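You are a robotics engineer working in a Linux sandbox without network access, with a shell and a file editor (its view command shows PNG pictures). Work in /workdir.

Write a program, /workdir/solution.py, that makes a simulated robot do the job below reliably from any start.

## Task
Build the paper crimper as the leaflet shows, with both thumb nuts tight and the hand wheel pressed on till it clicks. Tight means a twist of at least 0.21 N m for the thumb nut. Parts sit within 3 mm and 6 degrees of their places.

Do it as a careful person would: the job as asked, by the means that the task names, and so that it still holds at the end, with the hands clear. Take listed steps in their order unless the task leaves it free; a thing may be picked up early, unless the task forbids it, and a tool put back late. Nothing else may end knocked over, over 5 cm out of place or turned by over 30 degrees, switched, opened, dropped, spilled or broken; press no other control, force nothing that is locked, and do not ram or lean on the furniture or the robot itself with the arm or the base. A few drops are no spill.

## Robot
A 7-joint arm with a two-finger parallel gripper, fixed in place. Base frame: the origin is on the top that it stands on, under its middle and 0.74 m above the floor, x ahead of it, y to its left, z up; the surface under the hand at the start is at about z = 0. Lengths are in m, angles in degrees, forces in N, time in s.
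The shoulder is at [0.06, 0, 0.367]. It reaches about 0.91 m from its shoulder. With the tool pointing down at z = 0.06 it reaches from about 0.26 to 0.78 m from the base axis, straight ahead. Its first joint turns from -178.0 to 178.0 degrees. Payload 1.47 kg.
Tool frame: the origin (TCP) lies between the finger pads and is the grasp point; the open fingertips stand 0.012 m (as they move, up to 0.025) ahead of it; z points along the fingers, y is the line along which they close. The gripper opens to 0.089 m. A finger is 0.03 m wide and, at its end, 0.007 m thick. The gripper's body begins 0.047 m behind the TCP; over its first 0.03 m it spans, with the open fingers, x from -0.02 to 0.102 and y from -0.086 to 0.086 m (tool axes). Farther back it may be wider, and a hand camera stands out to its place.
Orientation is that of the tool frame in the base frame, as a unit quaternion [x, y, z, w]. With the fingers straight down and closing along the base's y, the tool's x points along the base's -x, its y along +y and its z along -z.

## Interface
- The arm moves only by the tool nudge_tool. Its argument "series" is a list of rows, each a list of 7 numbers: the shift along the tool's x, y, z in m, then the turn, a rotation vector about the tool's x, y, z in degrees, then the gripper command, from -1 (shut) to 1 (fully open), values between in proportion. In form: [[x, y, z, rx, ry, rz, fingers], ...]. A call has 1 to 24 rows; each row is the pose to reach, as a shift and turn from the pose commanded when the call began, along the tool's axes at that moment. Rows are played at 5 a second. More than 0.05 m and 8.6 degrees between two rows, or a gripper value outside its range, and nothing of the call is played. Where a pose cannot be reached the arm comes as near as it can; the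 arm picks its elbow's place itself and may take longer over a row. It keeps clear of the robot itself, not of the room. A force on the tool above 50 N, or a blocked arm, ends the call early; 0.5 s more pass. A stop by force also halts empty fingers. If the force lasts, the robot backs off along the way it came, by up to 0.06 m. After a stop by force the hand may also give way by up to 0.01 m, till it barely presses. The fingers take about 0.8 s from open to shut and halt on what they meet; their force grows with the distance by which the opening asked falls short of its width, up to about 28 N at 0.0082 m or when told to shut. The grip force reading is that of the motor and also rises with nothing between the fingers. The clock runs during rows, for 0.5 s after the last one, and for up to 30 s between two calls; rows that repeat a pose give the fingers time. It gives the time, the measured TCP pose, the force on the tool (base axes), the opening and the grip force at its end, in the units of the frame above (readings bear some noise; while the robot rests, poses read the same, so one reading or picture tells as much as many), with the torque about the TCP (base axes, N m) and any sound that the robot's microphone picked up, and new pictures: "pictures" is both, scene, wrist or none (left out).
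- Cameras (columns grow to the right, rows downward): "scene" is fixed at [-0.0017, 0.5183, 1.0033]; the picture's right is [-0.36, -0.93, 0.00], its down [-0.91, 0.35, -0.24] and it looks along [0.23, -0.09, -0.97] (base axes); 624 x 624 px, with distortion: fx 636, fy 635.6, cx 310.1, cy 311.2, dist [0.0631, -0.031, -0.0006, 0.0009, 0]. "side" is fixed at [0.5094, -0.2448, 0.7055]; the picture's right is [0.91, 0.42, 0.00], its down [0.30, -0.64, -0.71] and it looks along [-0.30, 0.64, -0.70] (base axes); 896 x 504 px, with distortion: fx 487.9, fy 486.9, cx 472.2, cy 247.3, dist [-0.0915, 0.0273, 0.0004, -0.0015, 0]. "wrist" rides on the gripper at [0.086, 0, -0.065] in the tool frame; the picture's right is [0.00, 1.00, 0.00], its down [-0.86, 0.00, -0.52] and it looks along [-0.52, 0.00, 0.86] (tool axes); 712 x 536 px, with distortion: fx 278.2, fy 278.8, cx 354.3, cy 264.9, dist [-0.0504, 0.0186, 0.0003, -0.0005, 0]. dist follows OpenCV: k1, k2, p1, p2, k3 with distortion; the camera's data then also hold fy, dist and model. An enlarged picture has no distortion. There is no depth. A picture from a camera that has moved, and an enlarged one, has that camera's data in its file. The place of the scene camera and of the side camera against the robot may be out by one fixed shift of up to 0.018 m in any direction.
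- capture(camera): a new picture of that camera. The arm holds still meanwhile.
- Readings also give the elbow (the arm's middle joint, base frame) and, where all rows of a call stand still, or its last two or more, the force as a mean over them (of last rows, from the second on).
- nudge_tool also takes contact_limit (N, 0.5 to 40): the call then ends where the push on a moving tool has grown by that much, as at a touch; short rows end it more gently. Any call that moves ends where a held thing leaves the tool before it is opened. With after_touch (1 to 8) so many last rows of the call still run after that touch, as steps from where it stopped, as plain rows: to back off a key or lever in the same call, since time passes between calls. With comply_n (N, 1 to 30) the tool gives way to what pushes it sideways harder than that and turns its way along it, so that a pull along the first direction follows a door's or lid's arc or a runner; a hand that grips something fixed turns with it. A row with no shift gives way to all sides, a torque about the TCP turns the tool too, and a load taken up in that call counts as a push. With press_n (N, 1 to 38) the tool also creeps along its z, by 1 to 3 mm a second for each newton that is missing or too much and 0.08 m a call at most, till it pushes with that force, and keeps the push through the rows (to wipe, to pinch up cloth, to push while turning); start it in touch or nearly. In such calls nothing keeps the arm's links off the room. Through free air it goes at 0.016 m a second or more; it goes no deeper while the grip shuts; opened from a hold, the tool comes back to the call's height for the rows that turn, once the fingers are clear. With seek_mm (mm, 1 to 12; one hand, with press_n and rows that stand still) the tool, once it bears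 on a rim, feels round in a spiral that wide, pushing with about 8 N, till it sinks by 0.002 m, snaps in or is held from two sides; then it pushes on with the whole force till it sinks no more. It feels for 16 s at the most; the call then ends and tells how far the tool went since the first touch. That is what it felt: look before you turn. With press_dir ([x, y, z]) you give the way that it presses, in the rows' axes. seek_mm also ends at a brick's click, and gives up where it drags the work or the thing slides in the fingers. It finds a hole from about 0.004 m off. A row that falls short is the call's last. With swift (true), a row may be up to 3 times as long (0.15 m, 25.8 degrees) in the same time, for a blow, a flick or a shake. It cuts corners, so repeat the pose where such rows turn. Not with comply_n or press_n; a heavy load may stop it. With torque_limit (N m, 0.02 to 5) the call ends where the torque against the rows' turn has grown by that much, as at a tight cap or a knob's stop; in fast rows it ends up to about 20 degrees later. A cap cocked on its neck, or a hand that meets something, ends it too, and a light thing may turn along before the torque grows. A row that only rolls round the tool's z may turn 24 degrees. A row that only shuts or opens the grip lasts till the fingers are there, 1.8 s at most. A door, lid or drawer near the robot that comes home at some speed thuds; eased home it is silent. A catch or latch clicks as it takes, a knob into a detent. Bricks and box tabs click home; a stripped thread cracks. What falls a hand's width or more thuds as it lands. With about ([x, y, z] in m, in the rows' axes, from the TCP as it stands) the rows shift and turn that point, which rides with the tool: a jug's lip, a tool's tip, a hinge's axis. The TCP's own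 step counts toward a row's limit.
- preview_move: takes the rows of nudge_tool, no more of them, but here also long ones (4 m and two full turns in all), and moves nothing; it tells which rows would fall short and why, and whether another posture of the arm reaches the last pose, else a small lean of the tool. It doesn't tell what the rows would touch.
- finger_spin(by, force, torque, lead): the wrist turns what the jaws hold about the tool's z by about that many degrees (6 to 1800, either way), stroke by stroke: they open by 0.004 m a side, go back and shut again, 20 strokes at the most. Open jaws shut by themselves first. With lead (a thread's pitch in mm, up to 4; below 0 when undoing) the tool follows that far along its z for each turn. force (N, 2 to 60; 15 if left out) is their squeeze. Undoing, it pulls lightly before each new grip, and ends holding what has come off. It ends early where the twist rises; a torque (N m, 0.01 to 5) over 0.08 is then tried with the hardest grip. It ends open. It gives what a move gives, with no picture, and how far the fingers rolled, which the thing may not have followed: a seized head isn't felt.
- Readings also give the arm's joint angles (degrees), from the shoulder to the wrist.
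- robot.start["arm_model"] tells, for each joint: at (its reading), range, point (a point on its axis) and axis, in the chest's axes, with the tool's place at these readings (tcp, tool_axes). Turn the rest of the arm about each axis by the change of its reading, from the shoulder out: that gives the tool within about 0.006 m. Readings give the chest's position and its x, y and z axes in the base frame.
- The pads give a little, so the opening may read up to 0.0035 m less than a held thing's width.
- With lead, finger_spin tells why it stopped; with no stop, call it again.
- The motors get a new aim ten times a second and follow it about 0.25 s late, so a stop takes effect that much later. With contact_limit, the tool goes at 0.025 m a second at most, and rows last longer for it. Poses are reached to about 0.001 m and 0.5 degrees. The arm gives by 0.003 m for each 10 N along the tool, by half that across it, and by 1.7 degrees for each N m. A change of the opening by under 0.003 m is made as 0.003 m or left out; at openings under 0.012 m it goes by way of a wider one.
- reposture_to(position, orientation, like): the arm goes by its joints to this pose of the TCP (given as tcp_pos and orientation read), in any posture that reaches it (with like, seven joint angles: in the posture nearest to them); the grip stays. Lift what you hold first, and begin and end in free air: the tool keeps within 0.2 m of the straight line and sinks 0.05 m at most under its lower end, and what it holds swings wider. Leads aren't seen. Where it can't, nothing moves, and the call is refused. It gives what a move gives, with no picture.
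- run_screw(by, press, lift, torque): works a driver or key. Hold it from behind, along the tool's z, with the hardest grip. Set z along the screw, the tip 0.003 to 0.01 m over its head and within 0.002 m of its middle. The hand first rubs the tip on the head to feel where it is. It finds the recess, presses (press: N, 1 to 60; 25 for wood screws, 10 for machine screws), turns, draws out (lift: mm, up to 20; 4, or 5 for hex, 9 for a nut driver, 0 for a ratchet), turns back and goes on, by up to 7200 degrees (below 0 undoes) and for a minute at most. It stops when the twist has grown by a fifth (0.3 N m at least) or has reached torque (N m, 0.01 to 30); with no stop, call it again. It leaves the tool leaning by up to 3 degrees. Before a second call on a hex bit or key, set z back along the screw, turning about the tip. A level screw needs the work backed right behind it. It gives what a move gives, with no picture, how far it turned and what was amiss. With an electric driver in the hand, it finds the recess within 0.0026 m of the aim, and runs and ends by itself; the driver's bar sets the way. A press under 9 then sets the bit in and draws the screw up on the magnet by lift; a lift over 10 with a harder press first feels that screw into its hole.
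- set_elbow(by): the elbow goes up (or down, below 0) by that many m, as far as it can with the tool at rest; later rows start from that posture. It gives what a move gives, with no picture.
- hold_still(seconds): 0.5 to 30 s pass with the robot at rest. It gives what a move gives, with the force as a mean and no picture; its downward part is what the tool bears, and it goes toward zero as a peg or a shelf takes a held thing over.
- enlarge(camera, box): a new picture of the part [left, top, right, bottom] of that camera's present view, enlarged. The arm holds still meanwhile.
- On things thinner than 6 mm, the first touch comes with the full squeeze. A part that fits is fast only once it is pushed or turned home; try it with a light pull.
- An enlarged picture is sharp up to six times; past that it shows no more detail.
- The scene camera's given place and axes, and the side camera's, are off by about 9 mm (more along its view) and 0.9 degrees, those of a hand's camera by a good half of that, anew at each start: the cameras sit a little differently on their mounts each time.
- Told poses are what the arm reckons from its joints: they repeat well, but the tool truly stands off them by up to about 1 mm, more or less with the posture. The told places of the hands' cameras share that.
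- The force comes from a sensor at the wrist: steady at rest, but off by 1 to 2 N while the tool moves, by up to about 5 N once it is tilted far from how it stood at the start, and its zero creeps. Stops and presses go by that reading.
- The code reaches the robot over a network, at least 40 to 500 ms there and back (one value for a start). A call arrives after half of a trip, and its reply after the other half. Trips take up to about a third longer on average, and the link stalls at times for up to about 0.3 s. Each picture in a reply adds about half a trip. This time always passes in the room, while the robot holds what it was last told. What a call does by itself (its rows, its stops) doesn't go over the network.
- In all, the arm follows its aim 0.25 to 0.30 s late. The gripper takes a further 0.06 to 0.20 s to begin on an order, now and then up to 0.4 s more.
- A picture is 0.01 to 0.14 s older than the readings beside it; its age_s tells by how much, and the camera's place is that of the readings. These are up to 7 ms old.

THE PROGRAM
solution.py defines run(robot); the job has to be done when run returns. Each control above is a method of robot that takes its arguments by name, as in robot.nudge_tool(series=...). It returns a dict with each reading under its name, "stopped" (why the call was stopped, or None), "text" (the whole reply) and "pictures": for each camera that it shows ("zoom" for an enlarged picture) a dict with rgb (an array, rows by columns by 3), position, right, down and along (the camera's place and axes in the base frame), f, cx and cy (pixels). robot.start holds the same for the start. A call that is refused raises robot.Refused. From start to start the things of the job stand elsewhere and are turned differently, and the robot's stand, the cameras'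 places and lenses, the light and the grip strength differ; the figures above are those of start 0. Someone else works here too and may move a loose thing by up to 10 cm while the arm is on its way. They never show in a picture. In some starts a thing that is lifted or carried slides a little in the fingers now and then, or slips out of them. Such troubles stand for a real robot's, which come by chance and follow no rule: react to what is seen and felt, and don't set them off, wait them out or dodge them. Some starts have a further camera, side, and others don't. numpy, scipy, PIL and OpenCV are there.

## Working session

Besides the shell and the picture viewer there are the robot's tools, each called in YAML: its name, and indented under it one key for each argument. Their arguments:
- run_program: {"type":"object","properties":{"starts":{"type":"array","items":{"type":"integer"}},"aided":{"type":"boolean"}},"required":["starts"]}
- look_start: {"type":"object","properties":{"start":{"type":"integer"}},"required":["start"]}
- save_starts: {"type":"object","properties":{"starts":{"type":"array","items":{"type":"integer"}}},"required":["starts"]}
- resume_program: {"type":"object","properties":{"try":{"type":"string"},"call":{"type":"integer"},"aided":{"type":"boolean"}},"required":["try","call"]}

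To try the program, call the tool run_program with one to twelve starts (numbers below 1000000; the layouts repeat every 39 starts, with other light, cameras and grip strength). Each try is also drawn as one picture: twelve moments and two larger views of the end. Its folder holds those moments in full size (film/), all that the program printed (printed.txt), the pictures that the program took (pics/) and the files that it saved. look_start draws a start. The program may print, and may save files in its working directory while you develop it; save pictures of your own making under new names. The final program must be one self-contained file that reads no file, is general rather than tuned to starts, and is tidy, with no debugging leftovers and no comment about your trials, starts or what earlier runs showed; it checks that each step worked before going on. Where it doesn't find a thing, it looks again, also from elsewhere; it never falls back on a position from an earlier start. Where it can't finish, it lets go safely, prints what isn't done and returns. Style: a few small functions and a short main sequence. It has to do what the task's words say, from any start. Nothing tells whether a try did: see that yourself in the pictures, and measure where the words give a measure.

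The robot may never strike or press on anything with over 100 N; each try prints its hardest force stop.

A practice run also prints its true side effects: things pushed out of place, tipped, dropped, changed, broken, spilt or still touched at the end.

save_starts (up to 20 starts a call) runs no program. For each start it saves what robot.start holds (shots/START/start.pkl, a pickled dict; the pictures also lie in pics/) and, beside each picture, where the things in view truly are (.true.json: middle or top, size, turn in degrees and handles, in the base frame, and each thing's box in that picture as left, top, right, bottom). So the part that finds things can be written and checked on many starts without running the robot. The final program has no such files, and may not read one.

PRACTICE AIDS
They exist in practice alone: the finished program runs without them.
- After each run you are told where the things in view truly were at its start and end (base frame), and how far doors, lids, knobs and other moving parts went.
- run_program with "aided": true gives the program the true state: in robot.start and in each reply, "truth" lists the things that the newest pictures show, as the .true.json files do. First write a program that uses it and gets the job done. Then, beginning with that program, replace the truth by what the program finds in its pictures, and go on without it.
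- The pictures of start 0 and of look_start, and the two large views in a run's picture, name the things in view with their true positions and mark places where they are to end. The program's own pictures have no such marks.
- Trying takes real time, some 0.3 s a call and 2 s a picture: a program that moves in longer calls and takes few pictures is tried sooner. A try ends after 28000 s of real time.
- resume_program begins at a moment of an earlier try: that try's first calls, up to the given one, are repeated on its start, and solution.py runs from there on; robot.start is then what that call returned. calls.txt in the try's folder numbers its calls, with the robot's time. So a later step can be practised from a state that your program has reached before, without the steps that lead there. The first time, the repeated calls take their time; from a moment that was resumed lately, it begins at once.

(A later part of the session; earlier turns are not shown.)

```bash
cd /workdir && wc -l src/*.py && cat build.sh && cat src/10_geom.py src/20_parts.py
```

```text
  162 src/10_geom.py
  108 src/20_parts.py
  198 src/30_vision.py
  151 src/35_search.py
  167 src/40_arm.py
   37 src/45_plan.py
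  164 src/50_bench.py
  298 src/55_job.py
 1285 total
cat src/*.py dev.py "$@" > solution.py; OMP_NUM_THREADS=1 python -c "import solution; print(len(solution.STEPS))"; python names.py solution.py | grep undefined; date
import contextlib
import functools

import cv2
import numpy as np
from scipy.ndimage import gaussian_filter1d
from scipy.optimize import least_squares
from scipy.spatial.transform import Rotation

MM = 0.001
CELL = 1.5 * MM  # of the plan views in which parts are looked for
X, Y, Z = np.eye(3)


# ---------------------------------------------------------------- poses

def pose(at=(0, 0, 0), turn=(0, 0, 0)):
    """4 x 4 pose from a place and a rotation vector in degrees."""
    T = np.eye(4)
    T[:3, :3] = Rotation.from_rotvec(np.asarray(turn, float), degrees=True).as_matrix()
    T[:3, 3] = at
    return T


def inv(T):
    return np.linalg.inv(T)


def apply(T, points):
    return np.asarray(points, float) @ T[:3, :3].T + T[:3, 3]


def turn_of(T):
    return Rotation.from_matrix(T[:3, :3]).as_rotvec(degrees=True)


def yaw_of(T):
    return np.degrees(np.arctan2(T[1, 0], T[0, 0]))


def tilt_of(T):
    return np.degrees(np.arccos(np.clip(T[2, 2], -1, 1)))


def unit(v):
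    return v / np.maximum(np.linalg.norm(v, axis=-1, keepdims=True), 1e-12)


def dot(a, b):
    return np.sum(a * b, axis=-1)


def wrap(angle, period=360):
    return (angle + period / 2) % period - period / 2


# ---------------------------------------------------------------- solids

def rect(u0, u1, v0, v1):
    return np.array([[u0, v0], [u1, v0], [u1, v1], [u0, v1]], float)


def ring(radius, u=0, v=0, sides=24, start=0):
    a = np.radians(start + np.arange(sides) * 360 / sides)
    return np.c_[u + radius * np.cos(a), v + radius * np.sin(a)]


class Prism:
    """An outline (mm, anticlockwise) with holes, drawn out along z or along x.
    A faint one hides what is behind it but shows no edges; step is the gap between the points on its edges."""

    def __init__(self, outline, low, high, along='z', holes=(), bevel=0.0, faint=False, step=None):
        self.loops = [np.asarray(outline, float) * MM] + [h[::-1] * MM for h in holes]
        self.low, self.high = sorted((low * MM, high * MM))
        self.axes = np.array([X, Y, Z] if along == 'z' else [Y, Z, X])
        self.bevel, self.faint, self.step = bevel * MM, faint, step
        self.a = np.concatenate(self.loops)
        self.b = np.concatenate([np.roll(loop, -1, 0) for loop in self.loops])

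    def covers(self, uv):
        u, v = uv[..., :1], uv[..., 1:2]
        a, d = self.a, self.b - self.a
        spans = (a[:, 1] > v) != (self.b[:, 1] > v)
        crossing = a[:, 0] + (v - a[:, 1]) * d[:, 0] / np.where(d[:, 1] == 0, 1, d[:, 1])
        return np.sum(spans & (u < crossing), -1) % 2 == 1

    def holds(self, points):
        q = points @ self.axes.T
        return (q[:, 2] > self.low) & (q[:, 2] < self.high) & self.covers(q)

    def blocks(self, eye, points):
        """Which of the sight lines from the eye to the points pass through the prism."""
        e, d = self.axes @ eye, (points - eye) @ self.axes.T
        dz = np.where(np.abs(d[:, 2]) < 1e-9, 1e-9, d[:, 2])
        t = np.sort(np.c_[self.low - e[2], self.high - e[2]] / dz[:, None], 1).clip(0, 1)
        side, w = self.b - self.a, self.a - e[:2]
        det = d[:, :1] * side[:, 1] - d[:, 1:2] * side[:, 0]
        det = np.where(np.abs(det) < 1e-15, 1e-15, det)
        along = (w[:, 0] * side[:, 1] - w[:, 1] * side[:, 0]) / det
        across = (w[:, 0] * d[:, 1:2] - w[:, 1] * d[:, :1]) / det
        wall = ((across >= 0) & (across <= 1) & (along > t[:, :1]) & (along < t[:, 1:])).any(1)
        return (t[:, 1] > t[:, 0]) & (wall | self.covers(e[:2] + t[:, :1] * d[:, :2]))

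    def edges(self, step):
        """Rows of: point, direction, the two faces' normals, bevel, whether it is a mere facet."""
        rows = []

        def line(p, q, n1, n2, facet, bevel):
            count = max(1, round(np.linalg.norm(q - p) / step))
            for s in (np.arange(count) + 0.5) / count:
                rows.append(np.r_[(np.array([p + s * (q - p), unit(q - p), n1, n2]) @ self.axes).ravel(),
                                  bevel, facet])

        for loop in self.loops:
            ahead = np.roll(loop, -1, 0)
            normals = unit(np.c_[(ahead - loop)[:, 1], (loop - ahead)[:, 0], np.zeros(len(loop))])
            for p, q, n, before in zip(loop, ahead, normals, np.roll(normals, 1, 0)):
                line(np.r_[p, self.low], np.r_[q, self.low], n, -Z, 0, self.bevel)
                line(np.r_[p, self.high], np.r_[q, self.high], n, Z, 0, self.bevel)
                facet, convex = n @ before > 0.85, np.cross(before, n)[2] > 0
                if convex or not facet:
                    line(np.r_[p, self.low], np.r_[p, self.high], before, n if convex else -n,
                         facet, self.bevel * (convex and not facet))
        return np.array(rows)


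class Shape:
    """A union of prisms, with points along its edges."""

    def __init__(self, prisms, step=2.5):
        self.prisms = prisms
        rows = []
        for prism in (prism for prism in prisms if not prism.faint):
            e = prism.edges((prism.step or step) * MM)
            p, n1, n2 = e[:, :3], e[:, 6:9] * 0.05 * MM, e[:, 9:12] * 0.05 * MM
            others = [o for o in prisms if o is not prism and not o.faint]
            one, two, both = (np.any([o.holds(p + d) for o in others] + [np.zeros(len(p), bool)], 0)
                              for d in (n1 - n2, n2 - n1, n1 + n2))
            e[both, 12] = 0
            rows.append(e[np.where(both, one != two, ~one & ~two)])
        e = np.concatenate(rows)
        self.points, self.dirs, self.n1, self.n2 = np.split(e[:, :12], 4, 1)
        self.bevel, self.facet = e[:, 12], e[:, 13] > 0

    def blocks(self, eye, points):
        hidden = np.zeros(len(points), bool)
        for prism in self.prisms:
            hidden[~hidden] = prism.blocks(eye, points[~hidden])
        return hidden

    def outline(self, eye):
        """The edge points that an eye sees, their directions, and which lie on the silhouette."""
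        sight = unit(eye - self.points)
        front1, front2 = dot(self.n1, sight) > 0, dot(self.n2, sight) > 0
        rim = front1 != front2
        keep = np.flatnonzero(rim | (front1 & ~self.facet))
        keep = keep[~self.blocks(eye, self.points[keep] + 0.4 * MM * sight[keep])]
        middle = (self.n1 + self.n2)[keep]
        out = unit(np.cross(self.dirs[keep], sight[keep]))
        out = np.where(rim[keep, None], out * np.sign(dot(out, middle))[:, None], unit(middle))
        inset = middle / (1 + dot(self.n1, self.n2)[keep, None])
        return self.points[keep] + self.bevel[keep, None] * (out - inset), self.dirs[keep], rim[keep]


# ---------------------------------------------------------------- the kit
# Sizes in mm. Every part has its x along the rollers and its z up, as it sits in the crimper.

def frame_shape():
    prisms = [Prism(rect(-92, 92, -75, 75), 2, 14, bevel=2)]
    upright = [[-28, 14], [28, 14], [28, 108], [12.45, 108], [12.45, 36], [-12.45, 36], [-12.45, 108], [-28, 108]]
    for end in (1, -1):
        prisms += [Prism(upright, 75 * end, 85 * end, 'x', bevel=1.1),
                   Prism(ring(4, 80 * end, -20.2 * end, sides=36), 108, 129, step=0.8)]
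        for side in (1, -1):
            prisms += [Prism(ring(9, 26 * end, 45 * side), 14, 64), Prism(ring(4, 26 * end, 45 * side), 64, 68.5)]
    return Shape(prisms)


def block_shape(height, below, above):
    """A bearing block: a web between two flanges, with a notch below, above or both."""
    arc = ring(5.35, sides=16)[:9]

    def outline(half):
        return np.vstack([[-half, 0], *[arc[::-1]] * below, [half, 0],
                          [half, height], *[arc * [1, -1] + [0, height]] * above, [-half, height]])

    return Shape([Prism(outline(12), -5.4, 5.4, 'x', bevel=0.5)]
                 + [Prism(outline(16), 5.4 * end, 9.45 * end, 'x', bevel=0.5) for end in (1, -1)], step=1)


def roller_shape(reach):
    steps = [(5, -92, -70), (8, -70, -50), (18, -50, 50), (8, 50, 70), (5, 70, reach)]
    return Shape([Prism(ring(radius), low, high, 'x') for radius, low, high in steps], step=1.5)


def table_shape():
    plate = Prism(rect(-50, 50, -24, 24), 0, 6, holes=[ring(4.4, 26), ring(4.4, -26)], bevel=1)
    return Shape([plate] + [Prism(rect(x, x + 8, -24, 24), 6, 19.8, bevel=1) for x in (-50, 42)], step=1.5)


def bridge_shape():
    plate = Prism(rect(-91, 91, -30, 30), 0, 8, holes=[ring(4.93, 80, -20.2), ring(4.93, -80, 20.2)])
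    return Shape([plate, Prism(rect(-34.5, 34.5, -7, 7), 8, 28, bevel=2)], step=1.5)


def nut_shape():
    return Shape([Prism(ring(14, sides=12), 5, 15, holes=[ring(4.35)]),
                  Prism(ring(8), 0, 5, holes=[ring(4.35)])], step=1)


def wheel_shape():
    return Shape([Prism(ring(25, sides=16), -11.2, 11.2, 'x', holes=[ring(5.55)]),
                  Prism(ring(21), 10, 14.4, 'x', faint=True), Prism(ring(14.2), 14.5, 14.7, 'x')], step=1)


def hand_shape(opening):
    """The fingers and the palm, in the tool's axes."""
    gap, tip = opening / 2 / MM, fingertip(opening) / MM
    prisms = [Prism(rect(-21, 21, -60, 60), -90, -46)]
    for inner, outer, low, high in ((gap, gap + 8, tip - 14, tip), (gap, gap + 12, tip - 38, tip - 14),
                                    (gap + 3, gap + 40, -46, tip - 38)):
        prisms += [Prism(rect(-16.5, 16.5, *sorted((inner * side, outer * side))), low, high) for side in (1, -1)]
    return Shape(prisms, step=12)


def fingertip(opening):
    """How far the fingertips stand ahead of the TCP."""
    return np.sqrt(54.7 ** 2 - (opening / 2 / MM - 9.4) ** 2) * MM - 30 * MM


def turns_about(axis, count):
    return [pose(turn=axis * 360 * i / count) for i in range(count)]


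class Kind:
    """A sort of part. It looks the same after turns about z and rolls about x, so many to the circle.
    Its body is the box (mm) that bears its colour; what lies beyond its mark along x tells its two ends apart."""

    def __init__(self, name, shape, colour, turns, rolls=1, body=None, mark=None):
        self.name, self.shape, self.colour, self.mark = name, shape, colour, mark
        low, high = shape.points.min(0), shape.points.max(0)
        self.size, self.middle = high - low, Z * (low + high) / 2
        self.body = self.size if body is None else np.array(body) * MM
        self.corners = np.array(np.meshgrid(*zip(low, high))).reshape(3, -1).T
        self.turns = [pose(self.middle) @ turn @ roll @ pose(-self.middle)
                      for turn in turns_about(Z, turns) for roll in turns_about(X, rolls)]

    def stood(self, turn, at=(0, 0, 0)):
        """The pose in which the part, so turned, rests on a tray or the mat."""
        T = turn @ pose(-self.middle)
        return pose([at[0], at[1], 3 * MM - apply(T, self.shape.points)[:, 2].min()]) @ T

    def box(self, T, scale):
        """The corners of a box round the part, whichever way round it lies."""
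        return apply(T, self.middle + scale * np.vstack([self.corners - self.middle, self.middle - self.corners]))

    def uprightness(self, T):
        return max((T @ turn)[2, 2] for turn in self.turns)


FRAME = Kind('crimper frame', frame_shape(), 'teal', 2)
SADDLE = Kind('brass saddle', block_shape(16, False, True), 'brass', 2)
SPACER = Kind('white spacer', block_shape(36.4, True, True), 'white', 2, 2)
KEEPER = Kind('black keeper', block_shape(19, True, False), 'black', 2)
DRIVE = Kind('drive roller', roller_shape(114), 'steel', 1, 18, body=(100, 36, 36), mark=96)
TOP = Kind('top roller', roller_shape(92), 'pink', 2, 18, body=(100, 36, 36))
TABLE = Kind('feed table', table_shape(), 'white', 2)
BRIDGE = Kind('crimper bridge', bridge_shape(), 'teal', 2)
NUT = Kind('thumb nut', nut_shape(), 'brass', 12)
WHEEL = Kind('hand wheel', wheel_shape(), 'black', 1, 16, mark=14.4)
```

```bash
cd /workdir && cat src/30_vision.py src/35_search.py
```

```text
# ---------------------------------------------------------------- seeing

SURE = 0.6  # the share of a part's edges that must be found where it is taken to be
LEVEL, ANYHOW = np.array([5, 5, 2, 0.5, 0.5, 6]), np.array([5, 5, 5, 8, 8, 8])  # how far off a sighting may be


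def camera_pose(picture):
    T = pose(picture['position'])
    T[:3, :3] = Rotation.from_matrix(np.c_[picture['right'], picture['down'], picture['along']]).as_matrix()
    return T


class Camera:
    """The wrist camera: its lens, its place on the tool as told, and as measured."""

    def __init__(self, picture, tool):
        self.f, self.centre = picture['f'], np.array([picture['cx'], picture['cy']])
        self.size = np.array(picture['rgb'].shape[1::-1])
        self.told = inv(tool) @ camera_pose(picture)
        self.mount = self.told.copy()

    def box_round(self, tool, points):
        """The part of the picture, in the picture's own shape, that holds the points."""
        q = apply(inv(tool @ self.mount), points)
        uv = (q[:, :2] / np.maximum(q[:, 2:], 0.02) * self.f + self.centre).clip(0, self.size)
        size = self.size * np.clip(np.max((np.ptp(uv, axis=0) + 24) / self.size), 1 / 6, 1)
        corner = ((uv.min(0) + uv.max(0) - size) / 2).clip(0, self.size - size)
        return [int(v) for v in (*corner, *(corner + size))]


class View:
    """An undistorted picture, where the tool stood when it was taken, and the earliest view from there."""

    def __init__(self, camera, picture, tcp, opening):
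        self.camera, self.rgb = camera, picture['rgb']
        self.f, self.centre = picture['f'], np.array([picture['cx'], picture['cy']])
        self.size = np.array(self.rgb.shape[1::-1])
        self.image = np.sqrt(self.rgb.astype(np.float32) + 4) * 16
        self.tool = camera_pose(picture) @ inv(camera.told)
        self.tool[:3, 3] = tcp
        self.hand, self.earlier, self.noise = hand_shape(opening), self, 0
        spots = np.random.default_rng(0).uniform(0, self.size, (300, 2))
        self.noise = max(0, 6 * np.percentile(self.contrast(spots, np.tile(X[:2], (300, 1)), 4), 25) - 1.5)

    @property
    def eye(self):
        return self.tool @ self.camera.mount

    def pixels(self, points):
        q = apply(inv(self.eye), points)
        return q[..., :2] / np.maximum(q[..., 2:], 1e-3) * self.f + self.centre

    def on_plane(self, pixel, height):
        """The point at that height that a pixel shows."""
        ray = self.eye[:3, :3] @ np.r_[(pixel - self.centre) / self.f, 1]
        return self.eye[:3, 3] + ray * (height - self.eye[2, 3]) / ray[2]

    def colours(self, grid):
        """The picture's colours at a grid of points."""
        return cv2.remap(self.rgb, np.float32(self.pixels(grid)), None, cv2.INTER_LINEAR, None, cv2.BORDER_REPLICATE)

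    def shows(self, points, others=()):
        """Which points lie in the picture, hidden neither by the hand nor by the other things."""
        uv, eye = self.pixels(points), self.eye[:3, 3]
        seen = (uv > 4).all(1) & (uv < self.size - 4).all(1)
        nearer = points + unit(eye - points) * 0.8 * MM
        for shape, T in [(self.hand, self.tool)] + [(kind.shape, T) for kind, T in others]:
            seen[seen] = ~shape.blocks(apply(inv(T), eye), apply(inv(T), nearer[seen]))
        return seen

    def edges(self, kind, T, others=()):
        """The edge points of a part that show, thinned where they crowd: places, pixels and normals in the picture."""
        points, dirs, _ = kind.shape.outline(apply(inv(T), self.eye[:3, 3]))
        points, dirs = apply(T, points), dirs @ T[:3, :3].T
        seen = self.shows(points, others)
        seen = np.flatnonzero(seen)[np.sort(np.unique(self.pixels(points[seen]) // 3 @ [1, 1j], return_index=True)[1])]
        points, uv = points[seen], self.pixels(points[seen])
        along = unit(self.pixels(points + dirs[seen] * 0.1 * MM) - uv)
        return points, uv, along[:, ::-1] * [-1, 1]

    def contrast(self, uv, normals, reach):
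        """How sharply, over and above the noise, the colour changes along each normal, from -reach to reach."""
        steps = np.arange(-reach - 4, reach + 5)[None, :, None] * normals[:, None] + uv[:, None]
        strip = 0
        for aside in range(-3, 4):
            grid = (steps + aside * normals[:, None, ::-1] * [-1, 1]).astype(np.float32)
            strip = strip + cv2.remap(self.image, grid, None, cv2.INTER_LINEAR, borderMode=cv2.BORDER_REPLICATE)
        slope = gaussian_filter1d(strip / 7, 1.0, axis=1, order=1)[:, 4:-4]
        return np.maximum(np.linalg.norm(slope, axis=2) - self.noise, 0)


def nearest_edges(contrast):
    """Per row, how far from the middle the likeliest edge lies, and whether there is one."""
    reach = contrast.shape[1] // 2
    before, here, after = contrast[:, :-2], contrast[:, 1:-1], contrast[:, 2:]
    offsets = np.arange(1 - reach, reach) + 0.5 * (before - after) / np.minimum(before - 2 * here + after, -1e-6)
    peaks = (here > before) & (here >= after) & (here > 1.5)
    merit = peaks * np.minimum(here, 8) * np.exp(-0.5 * (offsets / (0.6 * reach)) ** 2)
    best = np.arange(len(merit)), merit.argmax(1)
    return offsets[best], merit[best] > 0


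def rarity(normals):
    """Weights, summing to 1, that let the few edges across a long part count as much as the many along it."""
    weights = dot(normals @ np.linalg.inv(normals.T @ normals + 0.06 * len(normals) * np.eye(2)), normals)
    return weights / weights.sum()


def edge_rows(views, kind, T, axes, others, reach):
    """For all edge points: how far they move (pixels for each mm or degree of the part),
    the contrast along their normals, and their weights."""
    slopes, contrasts, weights = [np.zeros((0, 6))], [np.zeros((0, 2 * reach + 1))], [[]]
    for view in views:
        points, uv, normals = view.edges(kind, T, others)
        if len(points):
            q = apply(inv(view.eye), points)
            push = np.c_[normals, -dot(normals, q[:, :2]) / q[:, 2]] * view.f / q[:, 2:] @ view.eye[:3, :3].T @ axes
            lever = (points - apply(T, kind.middle)) @ axes
            slopes.append(np.c_[push * MM, np.radians(np.cross(lever, push))])
            contrasts.append(view.contrast(uv, normals, reach))
            weights.append(rarity(normals) * len(normals))
    return np.vstack(slopes), np.vstack(contrasts), np.concatenate(weights)


def shifted(kind, T, step, axes):
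    """A pose after a step (mm, degrees) along and about the axes, through the part's middle."""
    pivot = pose(apply(T, kind.middle))
    pivot[:3, :3] = axes
    return pivot @ pose(step[:3] * MM, step[3:]) @ inv(pivot) @ T


def best_step(slopes, contrast, weights, spread):
    """The step, within about twice the spread, that lays the most edge points on edges."""
    reach, rng = contrast.shape[1] // 2, np.random.default_rng(0)
    pick = np.searchsorted(np.cumsum(weights), np.linspace(0, weights.sum(), 402)[1:-1])
    merit = contrast[pick] / (contrast[pick] + 4)
    merit -= gaussian_filter1d(merit, 6, axis=1)
    steps = np.zeros((1, 6))
    for scale, blur in ((1, 2.5), (0.4, 2), (0.2, 1.2), (0.1, 0.7)):
        tried = steps[rng.integers(len(steps), size=2500)] + rng.normal(size=(2500, 6)) * spread * scale
        steps = np.vstack([steps, tried])
        columns = np.rint(steps @ slopes[pick].T + reach).astype(int).clip(0, 2 * reach)
        score = gaussian_filter1d(merit, blur, axis=1)[np.arange(len(pick)), columns].mean(1)
        steps = steps[np.argsort(0.001 * np.sum((steps / spread) ** 2, 1) - score)[:25]]
    return steps[0]


def fit(views, kind, T, spread, others=(), axes=np.eye(3)):
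    """Refine a part's pose, known to the spread (mm, degrees), till its edges lie on those in the views.
    Gives the pose and the share of its edge points that were found."""
    spread, total, share = np.asarray(spread, float), np.zeros(6), 0.0
    for reach in (48, 8, 5, 4, 4):
        slopes, contrast, weights = edge_rows(views, kind, T, axes, others, reach)
        if len(slopes) < 20:
            return T, 0.0
        if reach > 8:
            step = best_step(slopes, contrast, weights, spread)
        else:
            offsets, found = nearest_edges(contrast)
            step, scale = np.zeros(6), reach / 4
            for _ in range(8):
                weighted = slopes.T * found / (1 + ((offsets - slopes @ step) / scale) ** 2) ** 2 / (10 * scale ** 2)
                step = np.linalg.solve(weighted @ slopes + np.diag(spread ** -2),
                                       weighted @ offsets - total / spread ** 2)
            tolerance = np.clip(0.35 * np.linalg.norm(slopes[:, :3], axis=1), 1.5, 2.5)
            share = np.average(found & (np.abs(offsets - slopes @ step) < tolerance), weights=weights)
        T, total = shifted(kind, T, step, axes), total + step
    return T, share


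def bared(view, kind, T, others):
    """The share that shows of the edges that a part in this pose would hide on other things."""
    points, uv, normals = map(np.vstack, zip(*(view.edges(*other, others) for other in others)))
    behind = ~view.shows(points, [(kind, T)])
    return nearest_edges(view.contrast(uv[behind], normals[behind], 3))[1].mean() if behind.sum() > 20 else 0


def calibrate(camera, sightings):
    """Set the camera's place on the tool so that the frame, as fitted in several views, stands in one place,
    level on the bench. Gives that place and the worst disagreement."""
    seen = [(view.tool, inv(view.eye) @ T) for view, T in sightings]

    def solution(x):
        return camera.told @ pose(x[:3] * MM, x[3:6]), pose(x[6:9] * MM, x[9:]) @ pose(turn=Z * yaw)

    def misses(x):
        mount, frame = solution(x)
        gaps = [pose(-FRAME.middle) @ inv(frame) @ tool @ mount @ T @ pose(FRAME.middle) for tool, T in seen]
        return np.concatenate([np.r_[gap[:3, 3] / (0.3 * MM), turn_of(gap) / 0.1] for gap in gaps]
                              + [x[:3] / 10, x[3:6] / 0.6, x[8:9] / 1.5, x[9:11] / 0.1])

    first = sightings[0][1]
    yaw = yaw_of(first)
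    best = least_squares(misses, np.r_[np.zeros(6), first[:2, 3] / MM, np.zeros(4)], loss='soft_l1')
    camera.mount, frame = solution(best.x)
    return frame, np.abs(best.fun).max()


def ramp(x, zero, one):
    return np.clip((x - zero) / (one - zero), 0, 1)


def likeness(rgb, colour):
    """How much each pixel looks like the colour, from 0 to 1."""
    hue, saturation, value = cv2.split(cv2.cvtColor(cv2.blur(rgb, (2, 2)).astype(np.float32) + 4, cv2.COLOR_RGB2HSV))
    grey, shade = ramp(saturation, 0.32, 0.2), np.log(value)
    if colour in ('white', 'black', 'grey'):
        return grey * {'white': ramp(shade, 4.3, 5.5), 'black': ramp(shade, 5.0, 3.6), 'grey': 1}[colour]
    if colour == 'steel':
        return 0.5 * grey * ramp(cv2.blur(np.abs(shade - cv2.blur(shade, (7, 7))), (5, 5)), 0.01, 0.1)
    middle, width, least = {'teal': (190, 24, 0.12), 'pink': (347, 30, 0.2), 'brass': (46, 22, 0.42),
                            'green': (148, 32, 0.1)}[colour]
    return ramp(np.abs(wrap(hue - middle)), width, 0.6 * width) * ramp(saturation, least, least + 0.12)


def grain(rgb):
    """The direction of the edge through each pixel, as a complex number of twice its angle."""
    shade = np.sqrt(rgb.astype(np.float32) + 4) * 16
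    slope = np.sum((np.gradient(shade, axis=1) + 1j * np.gradient(shade, axis=0)) ** 2, 2)
    return -slope / (np.abs(slope) + 16)


def lattice(columns, rows):
    return np.dstack([*np.mgrid[-rows:rows + 1, -columns:columns + 1][::-1] * CELL, np.zeros((2 * rows + 1, 2 * columns + 1))])


@functools.cache
def stencils(kind):
    """A part at rest as seen from above: the height of its edges and, for each yaw, their grain, its footprint
    and the grain of its flutes."""
    T = kind.stood(pose())
    points, dirs, _ = kind.shape.outline(apply(inv(T), 5 * Z))
    level = np.abs(dirs @ T[2, :3]) < 0.5
    points, dirs = apply(T, points[level]), dirs[level] @ T[:3, :3].T
    radius, found = int((np.linalg.norm(points[:, :2], axis=1).max() + 10 * MM) / CELL), {}
    for yaw in range(0, 180, 10 if radius < 40 else 5):
        turn, edges = pose(turn=Z * yaw), np.zeros((2 * radius + 1,) * 2, complex)
        at = np.rint(apply(turn, points) / CELL).astype(int) + radius
        np.add.at(edges, (at[:, 1], at[:, 0]), (apply(turn, dirs) @ [1, 1j, 0]) ** 2 * rarity(dirs[:, :2]))
        beyond = (np.abs(apply(inv(turn), lattice(radius, radius))) - kind.body / 2).max(2)
        inside, around = beyond < 0, (beyond > 4 * MM) & (beyond < 10 * MM)
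        flutes = inside / inside.sum() * np.exp(2j * np.radians(yaw))
        found[yaw] = np.float32([edges.real, edges.imag, inside / inside.sum() - around / around.sum()]
                                + [flutes.real, flutes.imag] * (kind is DRIVE))
    return np.median(points[:, 2]), found


def plan_view(view, height):
    """The view laid out on a level plane: its cells' places, their colours, and which of them are in the view."""
    grid = apply(pose(view.on_plane(view.size / 2, height), Z * yaw_of(view.eye)), lattice(230, 190))
    uv = view.pixels(grid)
    return grid, view.colours(grid), ((uv > 0) & (uv < view.size)).all(2)


def changes(view, height):
    """The cells of a plan view where something solid has come or gone since the earliest view from there."""
    grid, plan, known = plan_view(view, height)
    now, then = (np.sqrt(cv2.blur(rgb, (2, 2)) + 4.0) for rgb in (plan, view.earlier.colours(grid)))
    changed = np.linalg.norm(now - then * np.median((now / then)[known]), axis=2) > 0.9
    return np.float32(cv2.morphologyEx(np.uint8(changed & known), cv2.MORPH_OPEN, np.ones((5, 5))))


def roomiest(view):
    """How much room there is on the bare cutting mat, and where."""
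    grid, plan, known = plan_view(view, 2 * MM)
    room = cv2.distanceTransform(np.uint8(known & (cv2.blur(likeness(plan, 'green'), (5, 5)) > 0.4)), cv2.DIST_L2, 5)
    room = np.minimum(room * CELL, np.linalg.norm(grid, axis=2) - 0.27)
    return room.max(), grid.reshape(-1, 3)[room.argmax()]


@functools.cache
def candidates(view, kind, astray):
    """The places on the bench that look most like a part at rest, by edges and colour: score, pose, and whether
    it is new there. That counts only for a part that has gone astray."""
    height, by_yaw = stencils(kind)
    grid, plan, known = plan_view(view, height)
    edges = grain(plan) * known
    flutes = edges * likeness(plan, 'grey')
    layers = np.float32([edges.real, edges.imag, likeness(plan, kind.colour), flutes.real, flutes.imag])
    scores = np.array([sum(cv2.filter2D(layer, -1, kernel) for layer, kernel in zip(layers, kernels)) * known
                       for kernels in by_yaw.values()])
    news = astray * cv2.blur(changes(view, height), (int(np.median(kind.body) / CELL),) * 2)
    best, found = scores.max(0) * (1 + 2 * news), []
    for _ in range(8):
        i, j = np.unravel_index(best.argmax(), best.shape)
        yaw = yaw_of(view.eye) + list(by_yaw)[scores[:, i, j].argmax()]
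        found.append((best[i, j], kind.stood(pose(turn=Z * yaw), grid[i, j]), news[i, j] > 0.1))
        cv2.circle(best, (int(j), int(i)), int((kind.body.min() / 2 + 15 * MM) / CELL), 0, -1)
    return found


def slide(view, kind, T):
    """Turn and shift a part on the bench till its edges run most like those in the view. Gives score and pose."""
    field, best = grain(view.rgb), (0, T)
    shifts = np.mgrid[-20:21, -20:21].reshape(2, -1).T
    middle, step = apply(T, kind.middle), np.degrees(3.5 * MM / np.linalg.norm(kind.corners - kind.middle, axis=1).max())
    for yaw in np.add.outer((0, 90), step * np.arange(-4, 5)).ravel():
        turned = shifted(kind, T, np.r_[0, 0, 0, Z * yaw], np.eye(3))
        _, uv, normals = view.edges(kind, turned)
        if len(uv) > 20:
            some = np.searchsorted(np.cumsum(rarity(normals)), np.linspace(0, 1, 202)[1:-1])
            at = (np.rint(uv[some]).astype(int) + shifts[:, None]).clip(0, view.size - 1)
            scores = -np.real(field[at[..., 1], at[..., 0]] @ (normals[some] @ [1, -1j]) ** 2) / len(some)
            if scores.max() > best[0]:
                shift = view.on_plane(view.pixels(middle) + shifts[scores.argmax()], middle[2]) - middle
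                best = scores.max(), pose(shift) @ turned
    return best[0] * view.shows(apply(best[1], kind.corners)).mean(), best[1]


def mark_seen(view, kind, T):
    """Up to 1 if the part's marked end shows where this pose puts it, down to -1 if it is missing there."""
    points, uv, normals = view.edges(kind, T)
    marked = apply(inv(T), points)[:, 0] > kind.mark * MM
    if marked.sum() < 9:
        return 0
    return np.clip(np.median(view.contrast(uv[marked], normals[marked], 3).max(1)) / 4 - 1, -1, 1)


def identify(view, kind, T, spread, others):
    """Fit a part that may lie some way off this pose, or end for end. Gives its pose and the share found."""
    shifts = (0, -14, 14) if kind in (DRIVE, TOP) else (0,)
    T, _ = max((fit([view], kind, T @ pose(X * x * MM), spread, others) for x in shifts), key=lambda seen: seen[1])
    if not kind.mark:
        return fit([view], kind, T, spread / 2, others)
    return max((fit([view], kind, T @ turn, spread / 2, others) for turn in turns_about(Z, 2)),
               key=lambda seen: seen[1] + 0.08 * mark_seen(view, kind, seen[0]))


@functools.cache
def rests(kind):
    """The turns in which a part may come to rest, 30 degrees apart, but for those that look the same."""
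    found = []
    for turn in (pose(turn=Z * yaw) @ pose(turn=side) for yaw in (0, 30, 60)
                 for side in Rotation.create_group('O').as_rotvec(degrees=True)):
        if not any(np.allclose(turn[:, :3], (other @ same)[:, :3], atol=0.2) for other in found for same in kind.turns):
            found.append(turn)
    return found


def tumbled(views, kind, T, others):
    """Fit a part that may lie on any side about this pose. Gives its pose and the share found."""
    pixel, seen = views[0].pixels(apply(T, kind.middle)), [(T, 0)]
    for turn in (pose(turn=Z * yaw_of(T)) @ rest for rest in rests(kind)):
        seen.append((kind.stood(turn, views[0].on_plane(pixel, apply(kind.stood(turn), kind.middle)[2])), 0))
    for count in (len(seen), 8, 4, 2):
        seen = sorted((fit(views, kind, T, ANYHOW, others) for T, _ in seen[:count]), key=lambda seen: -seen[1])
    return identify(views[-1], kind, seen[0][0], LEVEL / 2, others) if kind is DRIVE else seen[0]
```

```bash
cd /workdir && cat src/40_arm.py src/45_plan.py src/50_bench.py
```

```text
# ---------------------------------------------------------------- moving

FULL_OPENING = 0.0887
CLEAR = 0.22  # a height of the TCP at which hand and load pass over everything on the bench
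SHOULDER = np.array([0.06, 0, 0.367])


def facing_down(at, heading, pitch=0):
    """A tool pose with the fingers down and the camera towards the heading, raised by the pitch."""
    return pose(at, Z * heading) @ pose(turn=X * 180) @ pose(turn=Y * pitch)


def bearing(point):
    return np.degrees(np.arctan2(point[1], point[0] - SHOULDER[0]))


def stretch(T):
    """How far the wrist stands from the shoulder in a tool pose; 1 is the straight arm."""
    wrist = apply(T, -0.247 * Z) - SHOULDER
    return np.linalg.norm(wrist - 0.076 * unit(wrist - dot(wrist, T[:3, 2]) * T[:3, 2])) / 0.649


def to_polar(T):
    """Radius, height, bearing, roll and lean of a tool pose. Mixing these keeps the wrist inside its range."""
    at, around = T[:3, 3], bearing(T[:3, 3])
    T = pose(turn=-Z * around) @ T
    lean = unit(np.cross(T[:3, 2], Z)) * (180 - tilt_of(T))
    return np.r_[np.linalg.norm((at - SHOULDER)[:2]), at[2], around, yaw_of(pose(turn=-lean) @ T), lean[:2]]


def from_polar(radius, height, around, roll, *lean):
    return pose(SHOULDER * X, Z * around) @ pose([radius, 0, height], [*lean, 0]) @ facing_down([0, 0, 0], roll)


def way_through(poses, step):
    """Poses, close enough for one row each, on the way through the given ones."""
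    way = []
    for a, b in zip(map(to_polar, poses), map(to_polar, poses[1:])):
        d = b - a
        length = np.linalg.norm([d[0], d[1], np.radians(d[2]) * max(a[0], b[0])])
        count = int(max(length / step, (abs(d[2] + d[3]) + 0.5 * abs(d[2]) + np.linalg.norm(d[4:])) / 8)) + 1
        way += [from_polar(*(a + d * (i + 1) / count)) for i in range(count)]
    return way


def within_reach(tool):
    """The tool pose, leant about the fingertips as far as the arm's length calls for."""
    tip = pose(apply(tool, 20 * MM * Z), Z * bearing(tool[:3, 3]))
    for lean in range(30):
        leant = tip @ pose(turn=-Y * lean) @ inv(tip) @ tool
        if stretch(leant) < 0.985:
            break
    return leant


def drawn_back(tool, by):
    return within_reach(within_reach(tool) @ pose(-by * Z))


def raised(tool, by):
    return within_reach(pose(Z * by) @ tool)


def overhead(T):
    """A pose near this one from which the arm can swing across the bench."""
    radius, height, around, roll, *_ = to_polar(T)
    return T if height > CLEAR else from_polar(np.clip(radius, 0.25, 0.66), CLEAR, around, roll, 0, 0)


class Mishap(Exception):
    """Something went wrong, and the step has to be begun anew."""


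class Slip(Mishap):
    """The part has left the fingers."""


class Load:
    """A part in the fingers: its width there, its pose in the hand, and the pose that it was taken from."""

    def __init__(self, kind, width, held, source):
        self.kind, self.width, self.held, self.source = kind, width, held, source


class Arm:
    def __init__(self, robot):
        self.robot, self.now, self.asked = robot, robot.start, FULL_OPENING
        self.load, self.heard, self.blocked = None, '', []
        self.camera = Camera(robot.start['pictures']['wrist'], self.tool)

    @property
    def tool(self):
        T = pose(self.now['tcp_pos'])
        T[:3, :3] = Rotation.from_quat(self.now['orientation']).as_matrix()
        return T

    @property
    def opening(self):
        return self.now['opening']

    def call(self, control, **arguments):
        """Work a control, listen, and notice if the load is gone. Tells whether the arm did as it was asked."""
        try:
            self.now = getattr(self.robot, control)(**arguments)
        except self.robot.Refused:
            self.now = dict(self.now, stopped='refused')
            return False
        self.heard += str(self.now.get('heard', ''))
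        if self.load and self.opening < self.load.width / 2:
            self.load = None
            raise Slip('it slipped out of the fingers')
        return not self.now['stopped'] and 'out of reach' not in self.now['text']

    def play(self, poses, **options):
        """Go through the poses. Tells whether nothing stopped the arm."""
        start, fingers = self.tool, float(np.clip(2 * self.asked / FULL_OPENING - 1, -1, 1))
        for i in range(0, len(poses), 24):
            steps = [inv(start) @ T for T in poses[i:i + 24]]
            rows = [[*step[:3, 3].tolist(), *turn_of(step).tolist(), fingers] for step in steps]
            if not self.call('nudge_tool', series=rows, **options):
                return False
            start = start @ steps[-1]
        return True

    def move(self, goal):
        """Go to the goal through free air, and come to rest."""
        if not self.play(way_through([self.tool, goal], 0.04) + [goal] * 2) and self.now['stopped']:
            raise Mishap('the arm was stopped on its way')

    def travel(self, goal):
        """Go up, across with the elbow upright, and down to the goal."""
        above = overhead(goal)
        if self.tool[2, 3] < CLEAR - 0.01:
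            self.move(overhead(self.tool))
        _, _, around, roll, *_ = to_polar(above)
        if not self.call('reposture_to', position=above[:3, 3].tolist(), like=[around, 10, 0, 120, 0, 55, -roll],
                         orientation=Rotation.from_matrix(above[:3, :3]).as_quat().tolist()):
            self.move(above)
        if goal is not above:
            self.move(goal)
        else:
            self.play([goal] * 2)

    def feel(self, goal, limit, pace=2.5 * MM):
        """Creep to the goal, but stop at a push of the limit. Tells whether it got there."""
        return self.play(way_through([self.tool, goal], pace) + [goal], contact_limit=limit)

    def set_fingers(self, opening):
        self.asked, self.load = opening, None
        self.play([self.tool] * 4)

    def let_go(self):
        """Open the fingers a little, draw them up, and open them fully."""
        self.set_fingers(self.opening + 9 * MM)
        self.move(raised(self.tool, max(0.04, 0.165 - self.tool[2, 3])))
        self.asked = FULL_OPENING
        self.move(raised(self.tool, 0.03))

    def enlarge(self, box):
        picture = self.robot.enlarge(camera='wrist', box=box)['pictures']['zoom']
        return View(self.camera, picture, self.now['tcp_pos'], self.opening)

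    def view(self, points):
        """An enlarged wrist picture of the points."""
        return self.enlarge(self.camera.box_round(self.tool, points))


# ---------------------------------------------------------------- the leaflet

HALF_FINGER = 15.5  # mm


class Step:
    """A part, its place in the frame, from how far off it goes in, its width and how it may be held,
    and how far short of its place it slides freely (mm). A grip is the fingertips' lowest point on the part,
    a heading, a pitch and a roll about the part's x."""

    def __init__(self, kind, place, entry, width, grips, free=0, end=1):
        self.kind, self.width, self.entry, self.free = kind, width * MM, np.array(entry) * MM, free * MM
        self.place = pose(turn=Z * 90 * (1 - end)) @ pose(np.array(place) * MM)
        self.grips = [self.grip(*grip) for grip in grips]

    def grip(self, tip, heading, pitch, roll=0):
        middle = (tip + Z * HALF_FINGER * abs(np.sin(np.radians(pitch)))) * MM
        return pose(turn=X * roll) @ facing_down(middle, heading, pitch) @ pose(-Z * fingertip(self.width))


def pair(*details):
    return [Step(*details, end=end) for end in (1, -1)]


STEPS = [
    *pair(SADDLE, (80, 0, 36), 72 * Z, 19, [((0, 6, 7), 90, 0)]),
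    Step(DRIVE, (0, 0, 52), 61 * Z, 36, [((0, 0, -6.8), 180, 12)]),
    *pair(SPACER, (80, 0, 52), 56 * Z, 19, [((0, 0, 22), 90, 0)]),
    Step(TOP, (0, 0, 88.4), 25 * Z, 36, [((0, 0, -6.8), 180, 12)]),
    *pair(KEEPER, (80, 0, 88.4), 20 * Z, 19, [((0, 0, 9.5), 90, 0)]),
    *pair(TABLE, (0, 45, 64), 6 * Z, 8, [((46, 0, 7.5), side, pitch) for pitch in (12, 24, 0, -12) for side in (90, -90)]),
    Step(BRIDGE, (0, 0, 108), 21 * Z, 14, [((0, 0, 10), heading, 0) for heading in (180, 0)]),
    *pair(NUT, (80, -20.2, 116), 13 * Z, 27, [((0, 0, 4.5), heading, 0) for heading in (90, 180, 270)], 8.3),
    Step(WHEEL, (106.9, 0, 52), 18.5 * X, 49.6, [((9.5, 0, -6), 0, -4, roll) for roll in (0, 22.5, -22.5)], 10),
]


# ---------------------------------------------------------------- the bench

def look_outs(offset):
    """Tool poses from which the camera sees the near and the far part of the bench, all the way round."""
    rings = [(0.34, 0), (0.44, -35)]
    return [from_polar(radius, 0.33, around + offset, 0, 0, lean) for i, around in enumerate(range(85, -56, -35))
            for radius, lean in rings[::(-1) ** i]]


def spread_of(kind):
    """How far off a sighting may be; a table may lean on the rim or the ribs of a tray."""
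    return ANYHOW if kind is TABLE else LEVEL


def surroundings(T):
    """Points round a place, for a view that shows some of what is near it."""
    return T[:3, 3] + 0.05 * np.array([X, Y, -X, -Y])


class Bench:
    """What is known of the bench: the frame's pose, the steps done, the views from the look-outs,
    the kinds of part that may have gone astray, and the spot on the mat where fallen ones are stood up."""

    def __init__(self, arm):
        self.arm, self.frame, self.done, self.survey, self.astray, self.spot = arm, None, [], {}, set(), None
        self.chance = np.random.default_rng(0)

    def parts(self, frame):
        return [(step.kind, frame @ step.place) for step in self.done]

    @property
    def crimper(self):
        return [] if self.frame is None else [(FRAME, self.frame)] + self.parts(self.frame)

    def look_round(self, look_out):
        self.arm.asked = 0 if self.arm.load else FULL_OPENING
        self.arm.travel(look_out)
        view, key = self.arm.enlarge([110, 0, 602, 325]), look_out.tobytes()
        view.earlier = self.survey[key][1].earlier if key in self.survey else view
        self.survey[key] = look_out, view
        return view

    def look_near(self, point):
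        """Renew the view that shows a point best."""
        return self.look_round(min(self.survey.values(), key=lambda seen: np.linalg.norm(
            seen[1].pixels(point * [1, 1, 0]) - seen[1].size / 2))[0])

    def close_up(self, kind, T, roll):
        """A view of a part from close by, from the side that the roll gives."""
        at = apply(T, kind.middle)
        self.arm.travel(drawn_back(facing_down(at, bearing(at) + roll, 5), 0.15))
        return self.arm.view(kind.box(T, 1.5))

    def sightings(self, view, kind, misses):
        """The candidates in a view that are no part of the crimper and have not twice proved to be something else."""
        found = candidates(view, kind, kind in self.astray)
        shown = view.shows(np.array([apply(T, kind.middle) for _, T, _ in found]), self.crimper * (kind is not FRAME))
        return [(score, T, new) for (score, T, new), free in zip(found, shown) if free and score > 0.5
                and sum(np.linalg.norm((T - miss)[:2, 3]) < 0.03 for miss in misses) < 2]

    def leads(self, view, kind, misses):
        """The three likeliest sightings in a view, slid onto the edges that it shows."""
        found = []
        for score, T, new in self.sightings(view, kind, misses)[:4]:
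            match, slid = slide(view, kind, T)
            found.append((score + 2 * match, T if new and kind.size.max() < 0.07 else slid, new))
        return sorted(found, key=lambda lead: -lead[0])[:3]

    def examine(self, kind, T, new):
        """Enlarge a place where a part may be. Gives its pose there, or None."""
        view, others = self.arm.view(kind.box(T, 1.2 + 0.4 * new)), self.parts(T) if kind is FRAME else self.crimper
        T, share = tumbled([view], kind, T, others) if new else identify(view, kind, T, spread_of(kind), others)
        plain = kind is FRAME or view.shows(apply(T, kind.corners), others).mean() > 0.5
        return T if plain and share > SURE else None

    def inspect(self, kind, T):
        """Look from two sides how a part lies that may have fallen over."""
        views = [self.close_up(kind, T, side * self.chance.uniform(35, 65)) for side in (-1, 1)]
        T, share = tumbled(views, kind, T, self.crimper)
        if share < SURE:
            raise Mishap('it is not where it was seen')
        return T

    def find(self, kind):
        """Go to the most promising look-outs, and then to new ones, till a part of this kind is found."""
        def promise(seen):
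            return max((score for score, *_ in self.sightings(seen[1], kind, misses)), default=0)

        misses = []
        for offset in [None] * bool(self.survey) + [0, 17]:
            for look_out in [] if offset is None else look_outs(offset):
                self.look_round(look_out)
            left = list(self.survey.values())
            for _ in range(4):
                left.sort(key=promise)
                for _, sighted, new in self.leads(self.look_round(left.pop()[0]), kind, misses):
                    T = self.examine(kind, sighted, new)
                    if T is not None:
                        return self.inspect(kind, T) if new else T
                    misses.append(sighted)
            self.astray |= {kind} - {FRAME}
        raise Mishap('it is nowhere to be seen')

    def measure_frame(self):
        """Find the frame, and use it to measure where the camera sits on the hand."""
        T, sightings = self.find(FRAME), []
        for roll, pitch in ((-120, 15), (-40, -10), (40, 20), (120, 0)):
            self.arm.travel(facing_down(apply(T, 0.09 * Z), bearing(T[:3, 3]) + roll, pitch) @ pose(-0.15 * Z))
            view = self.arm.view(apply(T, FRAME.corners))
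            seen, share = fit([view], FRAME, T, [10, 10, 10, 0.5, 0.5, 2])
            sightings += [(view, seen)] * int(share > SURE)
        if len(sightings) < 3:
            raise Mishap('it is not clear to see')
        frame, worst = calibrate(self.arm.camera, sightings)
        print('calibration', worst)
        if worst > 12:
            self.arm.camera.mount = self.arm.camera.told
            raise Mishap('it has moved')
        self.frame = min((frame @ turn for turn in FRAME.turns), key=lambda T: np.cross(T[:3, 3], T[:3, 0])[2])

    def follow_frame(self, view, spread, also=()):
        """Correct the frame's pose by a view. Tells whether the frame was seen."""
        T, share = fit([view], FRAME, self.frame, [spread, spread, 0.2, 0.05, 0.05, spread / 2],
                       self.parts(self.frame) + list(also))
        if share > SURE - 0.1:
            self.frame = T
        return share > SURE - 0.1

    def sight_frame(self, step):
        """Look for the frame from above a part's place, then from beside it, then all over the bench."""
        load = self.arm.load
        for _ in range(3):
            for aside in (0, 0.12):
                tool = self.frame @ pose(step.entry + aside * Y) @ step.place @ inv(load.held if load else step.grips[0])
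                self.arm.travel(overhead(tool))
                view = self.arm.view(apply(self.frame, FRAME.corners))
                if self.follow_frame(view, 4, [(load.kind, view.tool @ load.held)] if load else []):
                    return
            T = self.find(FRAME)
            self.frame = max((T @ turn for turn in FRAME.turns), key=lambda T: T[:3, 0] @ self.frame[:3, 0])
        raise Mishap('the frame is not where it was seen')

    def off_place(self, step, view, shorts=(0,), spread=1.5):
        """A part's pose against its place as a view shows it, or None if it isn't about there."""
        kind, spread = step.kind, [spread] * 5 + [8 if step.kind is NUT else spread]
        self.follow_frame(view, 1.5, [(kind, self.frame @ step.place)])
        T, share = max((fit([view], kind, self.frame @ pose(short * step.entry) @ step.place, spread, self.crimper)
                        for short in shorts), key=lambda seen: seen[1])
        off = inv(self.frame @ step.place) @ T
        print('RESULT', kind.name, off[:3, 3] * 1000, turn_of(off), round(share, 2), bared(view, kind, T, self.crimper))
        return off if share > SURE and bared(view, kind, T, self.crimper) < 0.88 else None

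    def sits(self, step):
        """Look from up to three sides whether a part sits in its place."""
        T = self.frame @ step.place
        view = self.arm.view(np.vstack([step.kind.box(T, 1.3), surroundings(T)]))
        return seated(self.off_place(step, view)) or any(
            seated(self.off_place(step, self.close_up(step.kind, T, roll))) for roll in (-100, 100))


def seated(off):
    return off is not None and np.linalg.norm(off[:3, 3]) < 2.3 * MM and tilt_of(off) < 4.5
```

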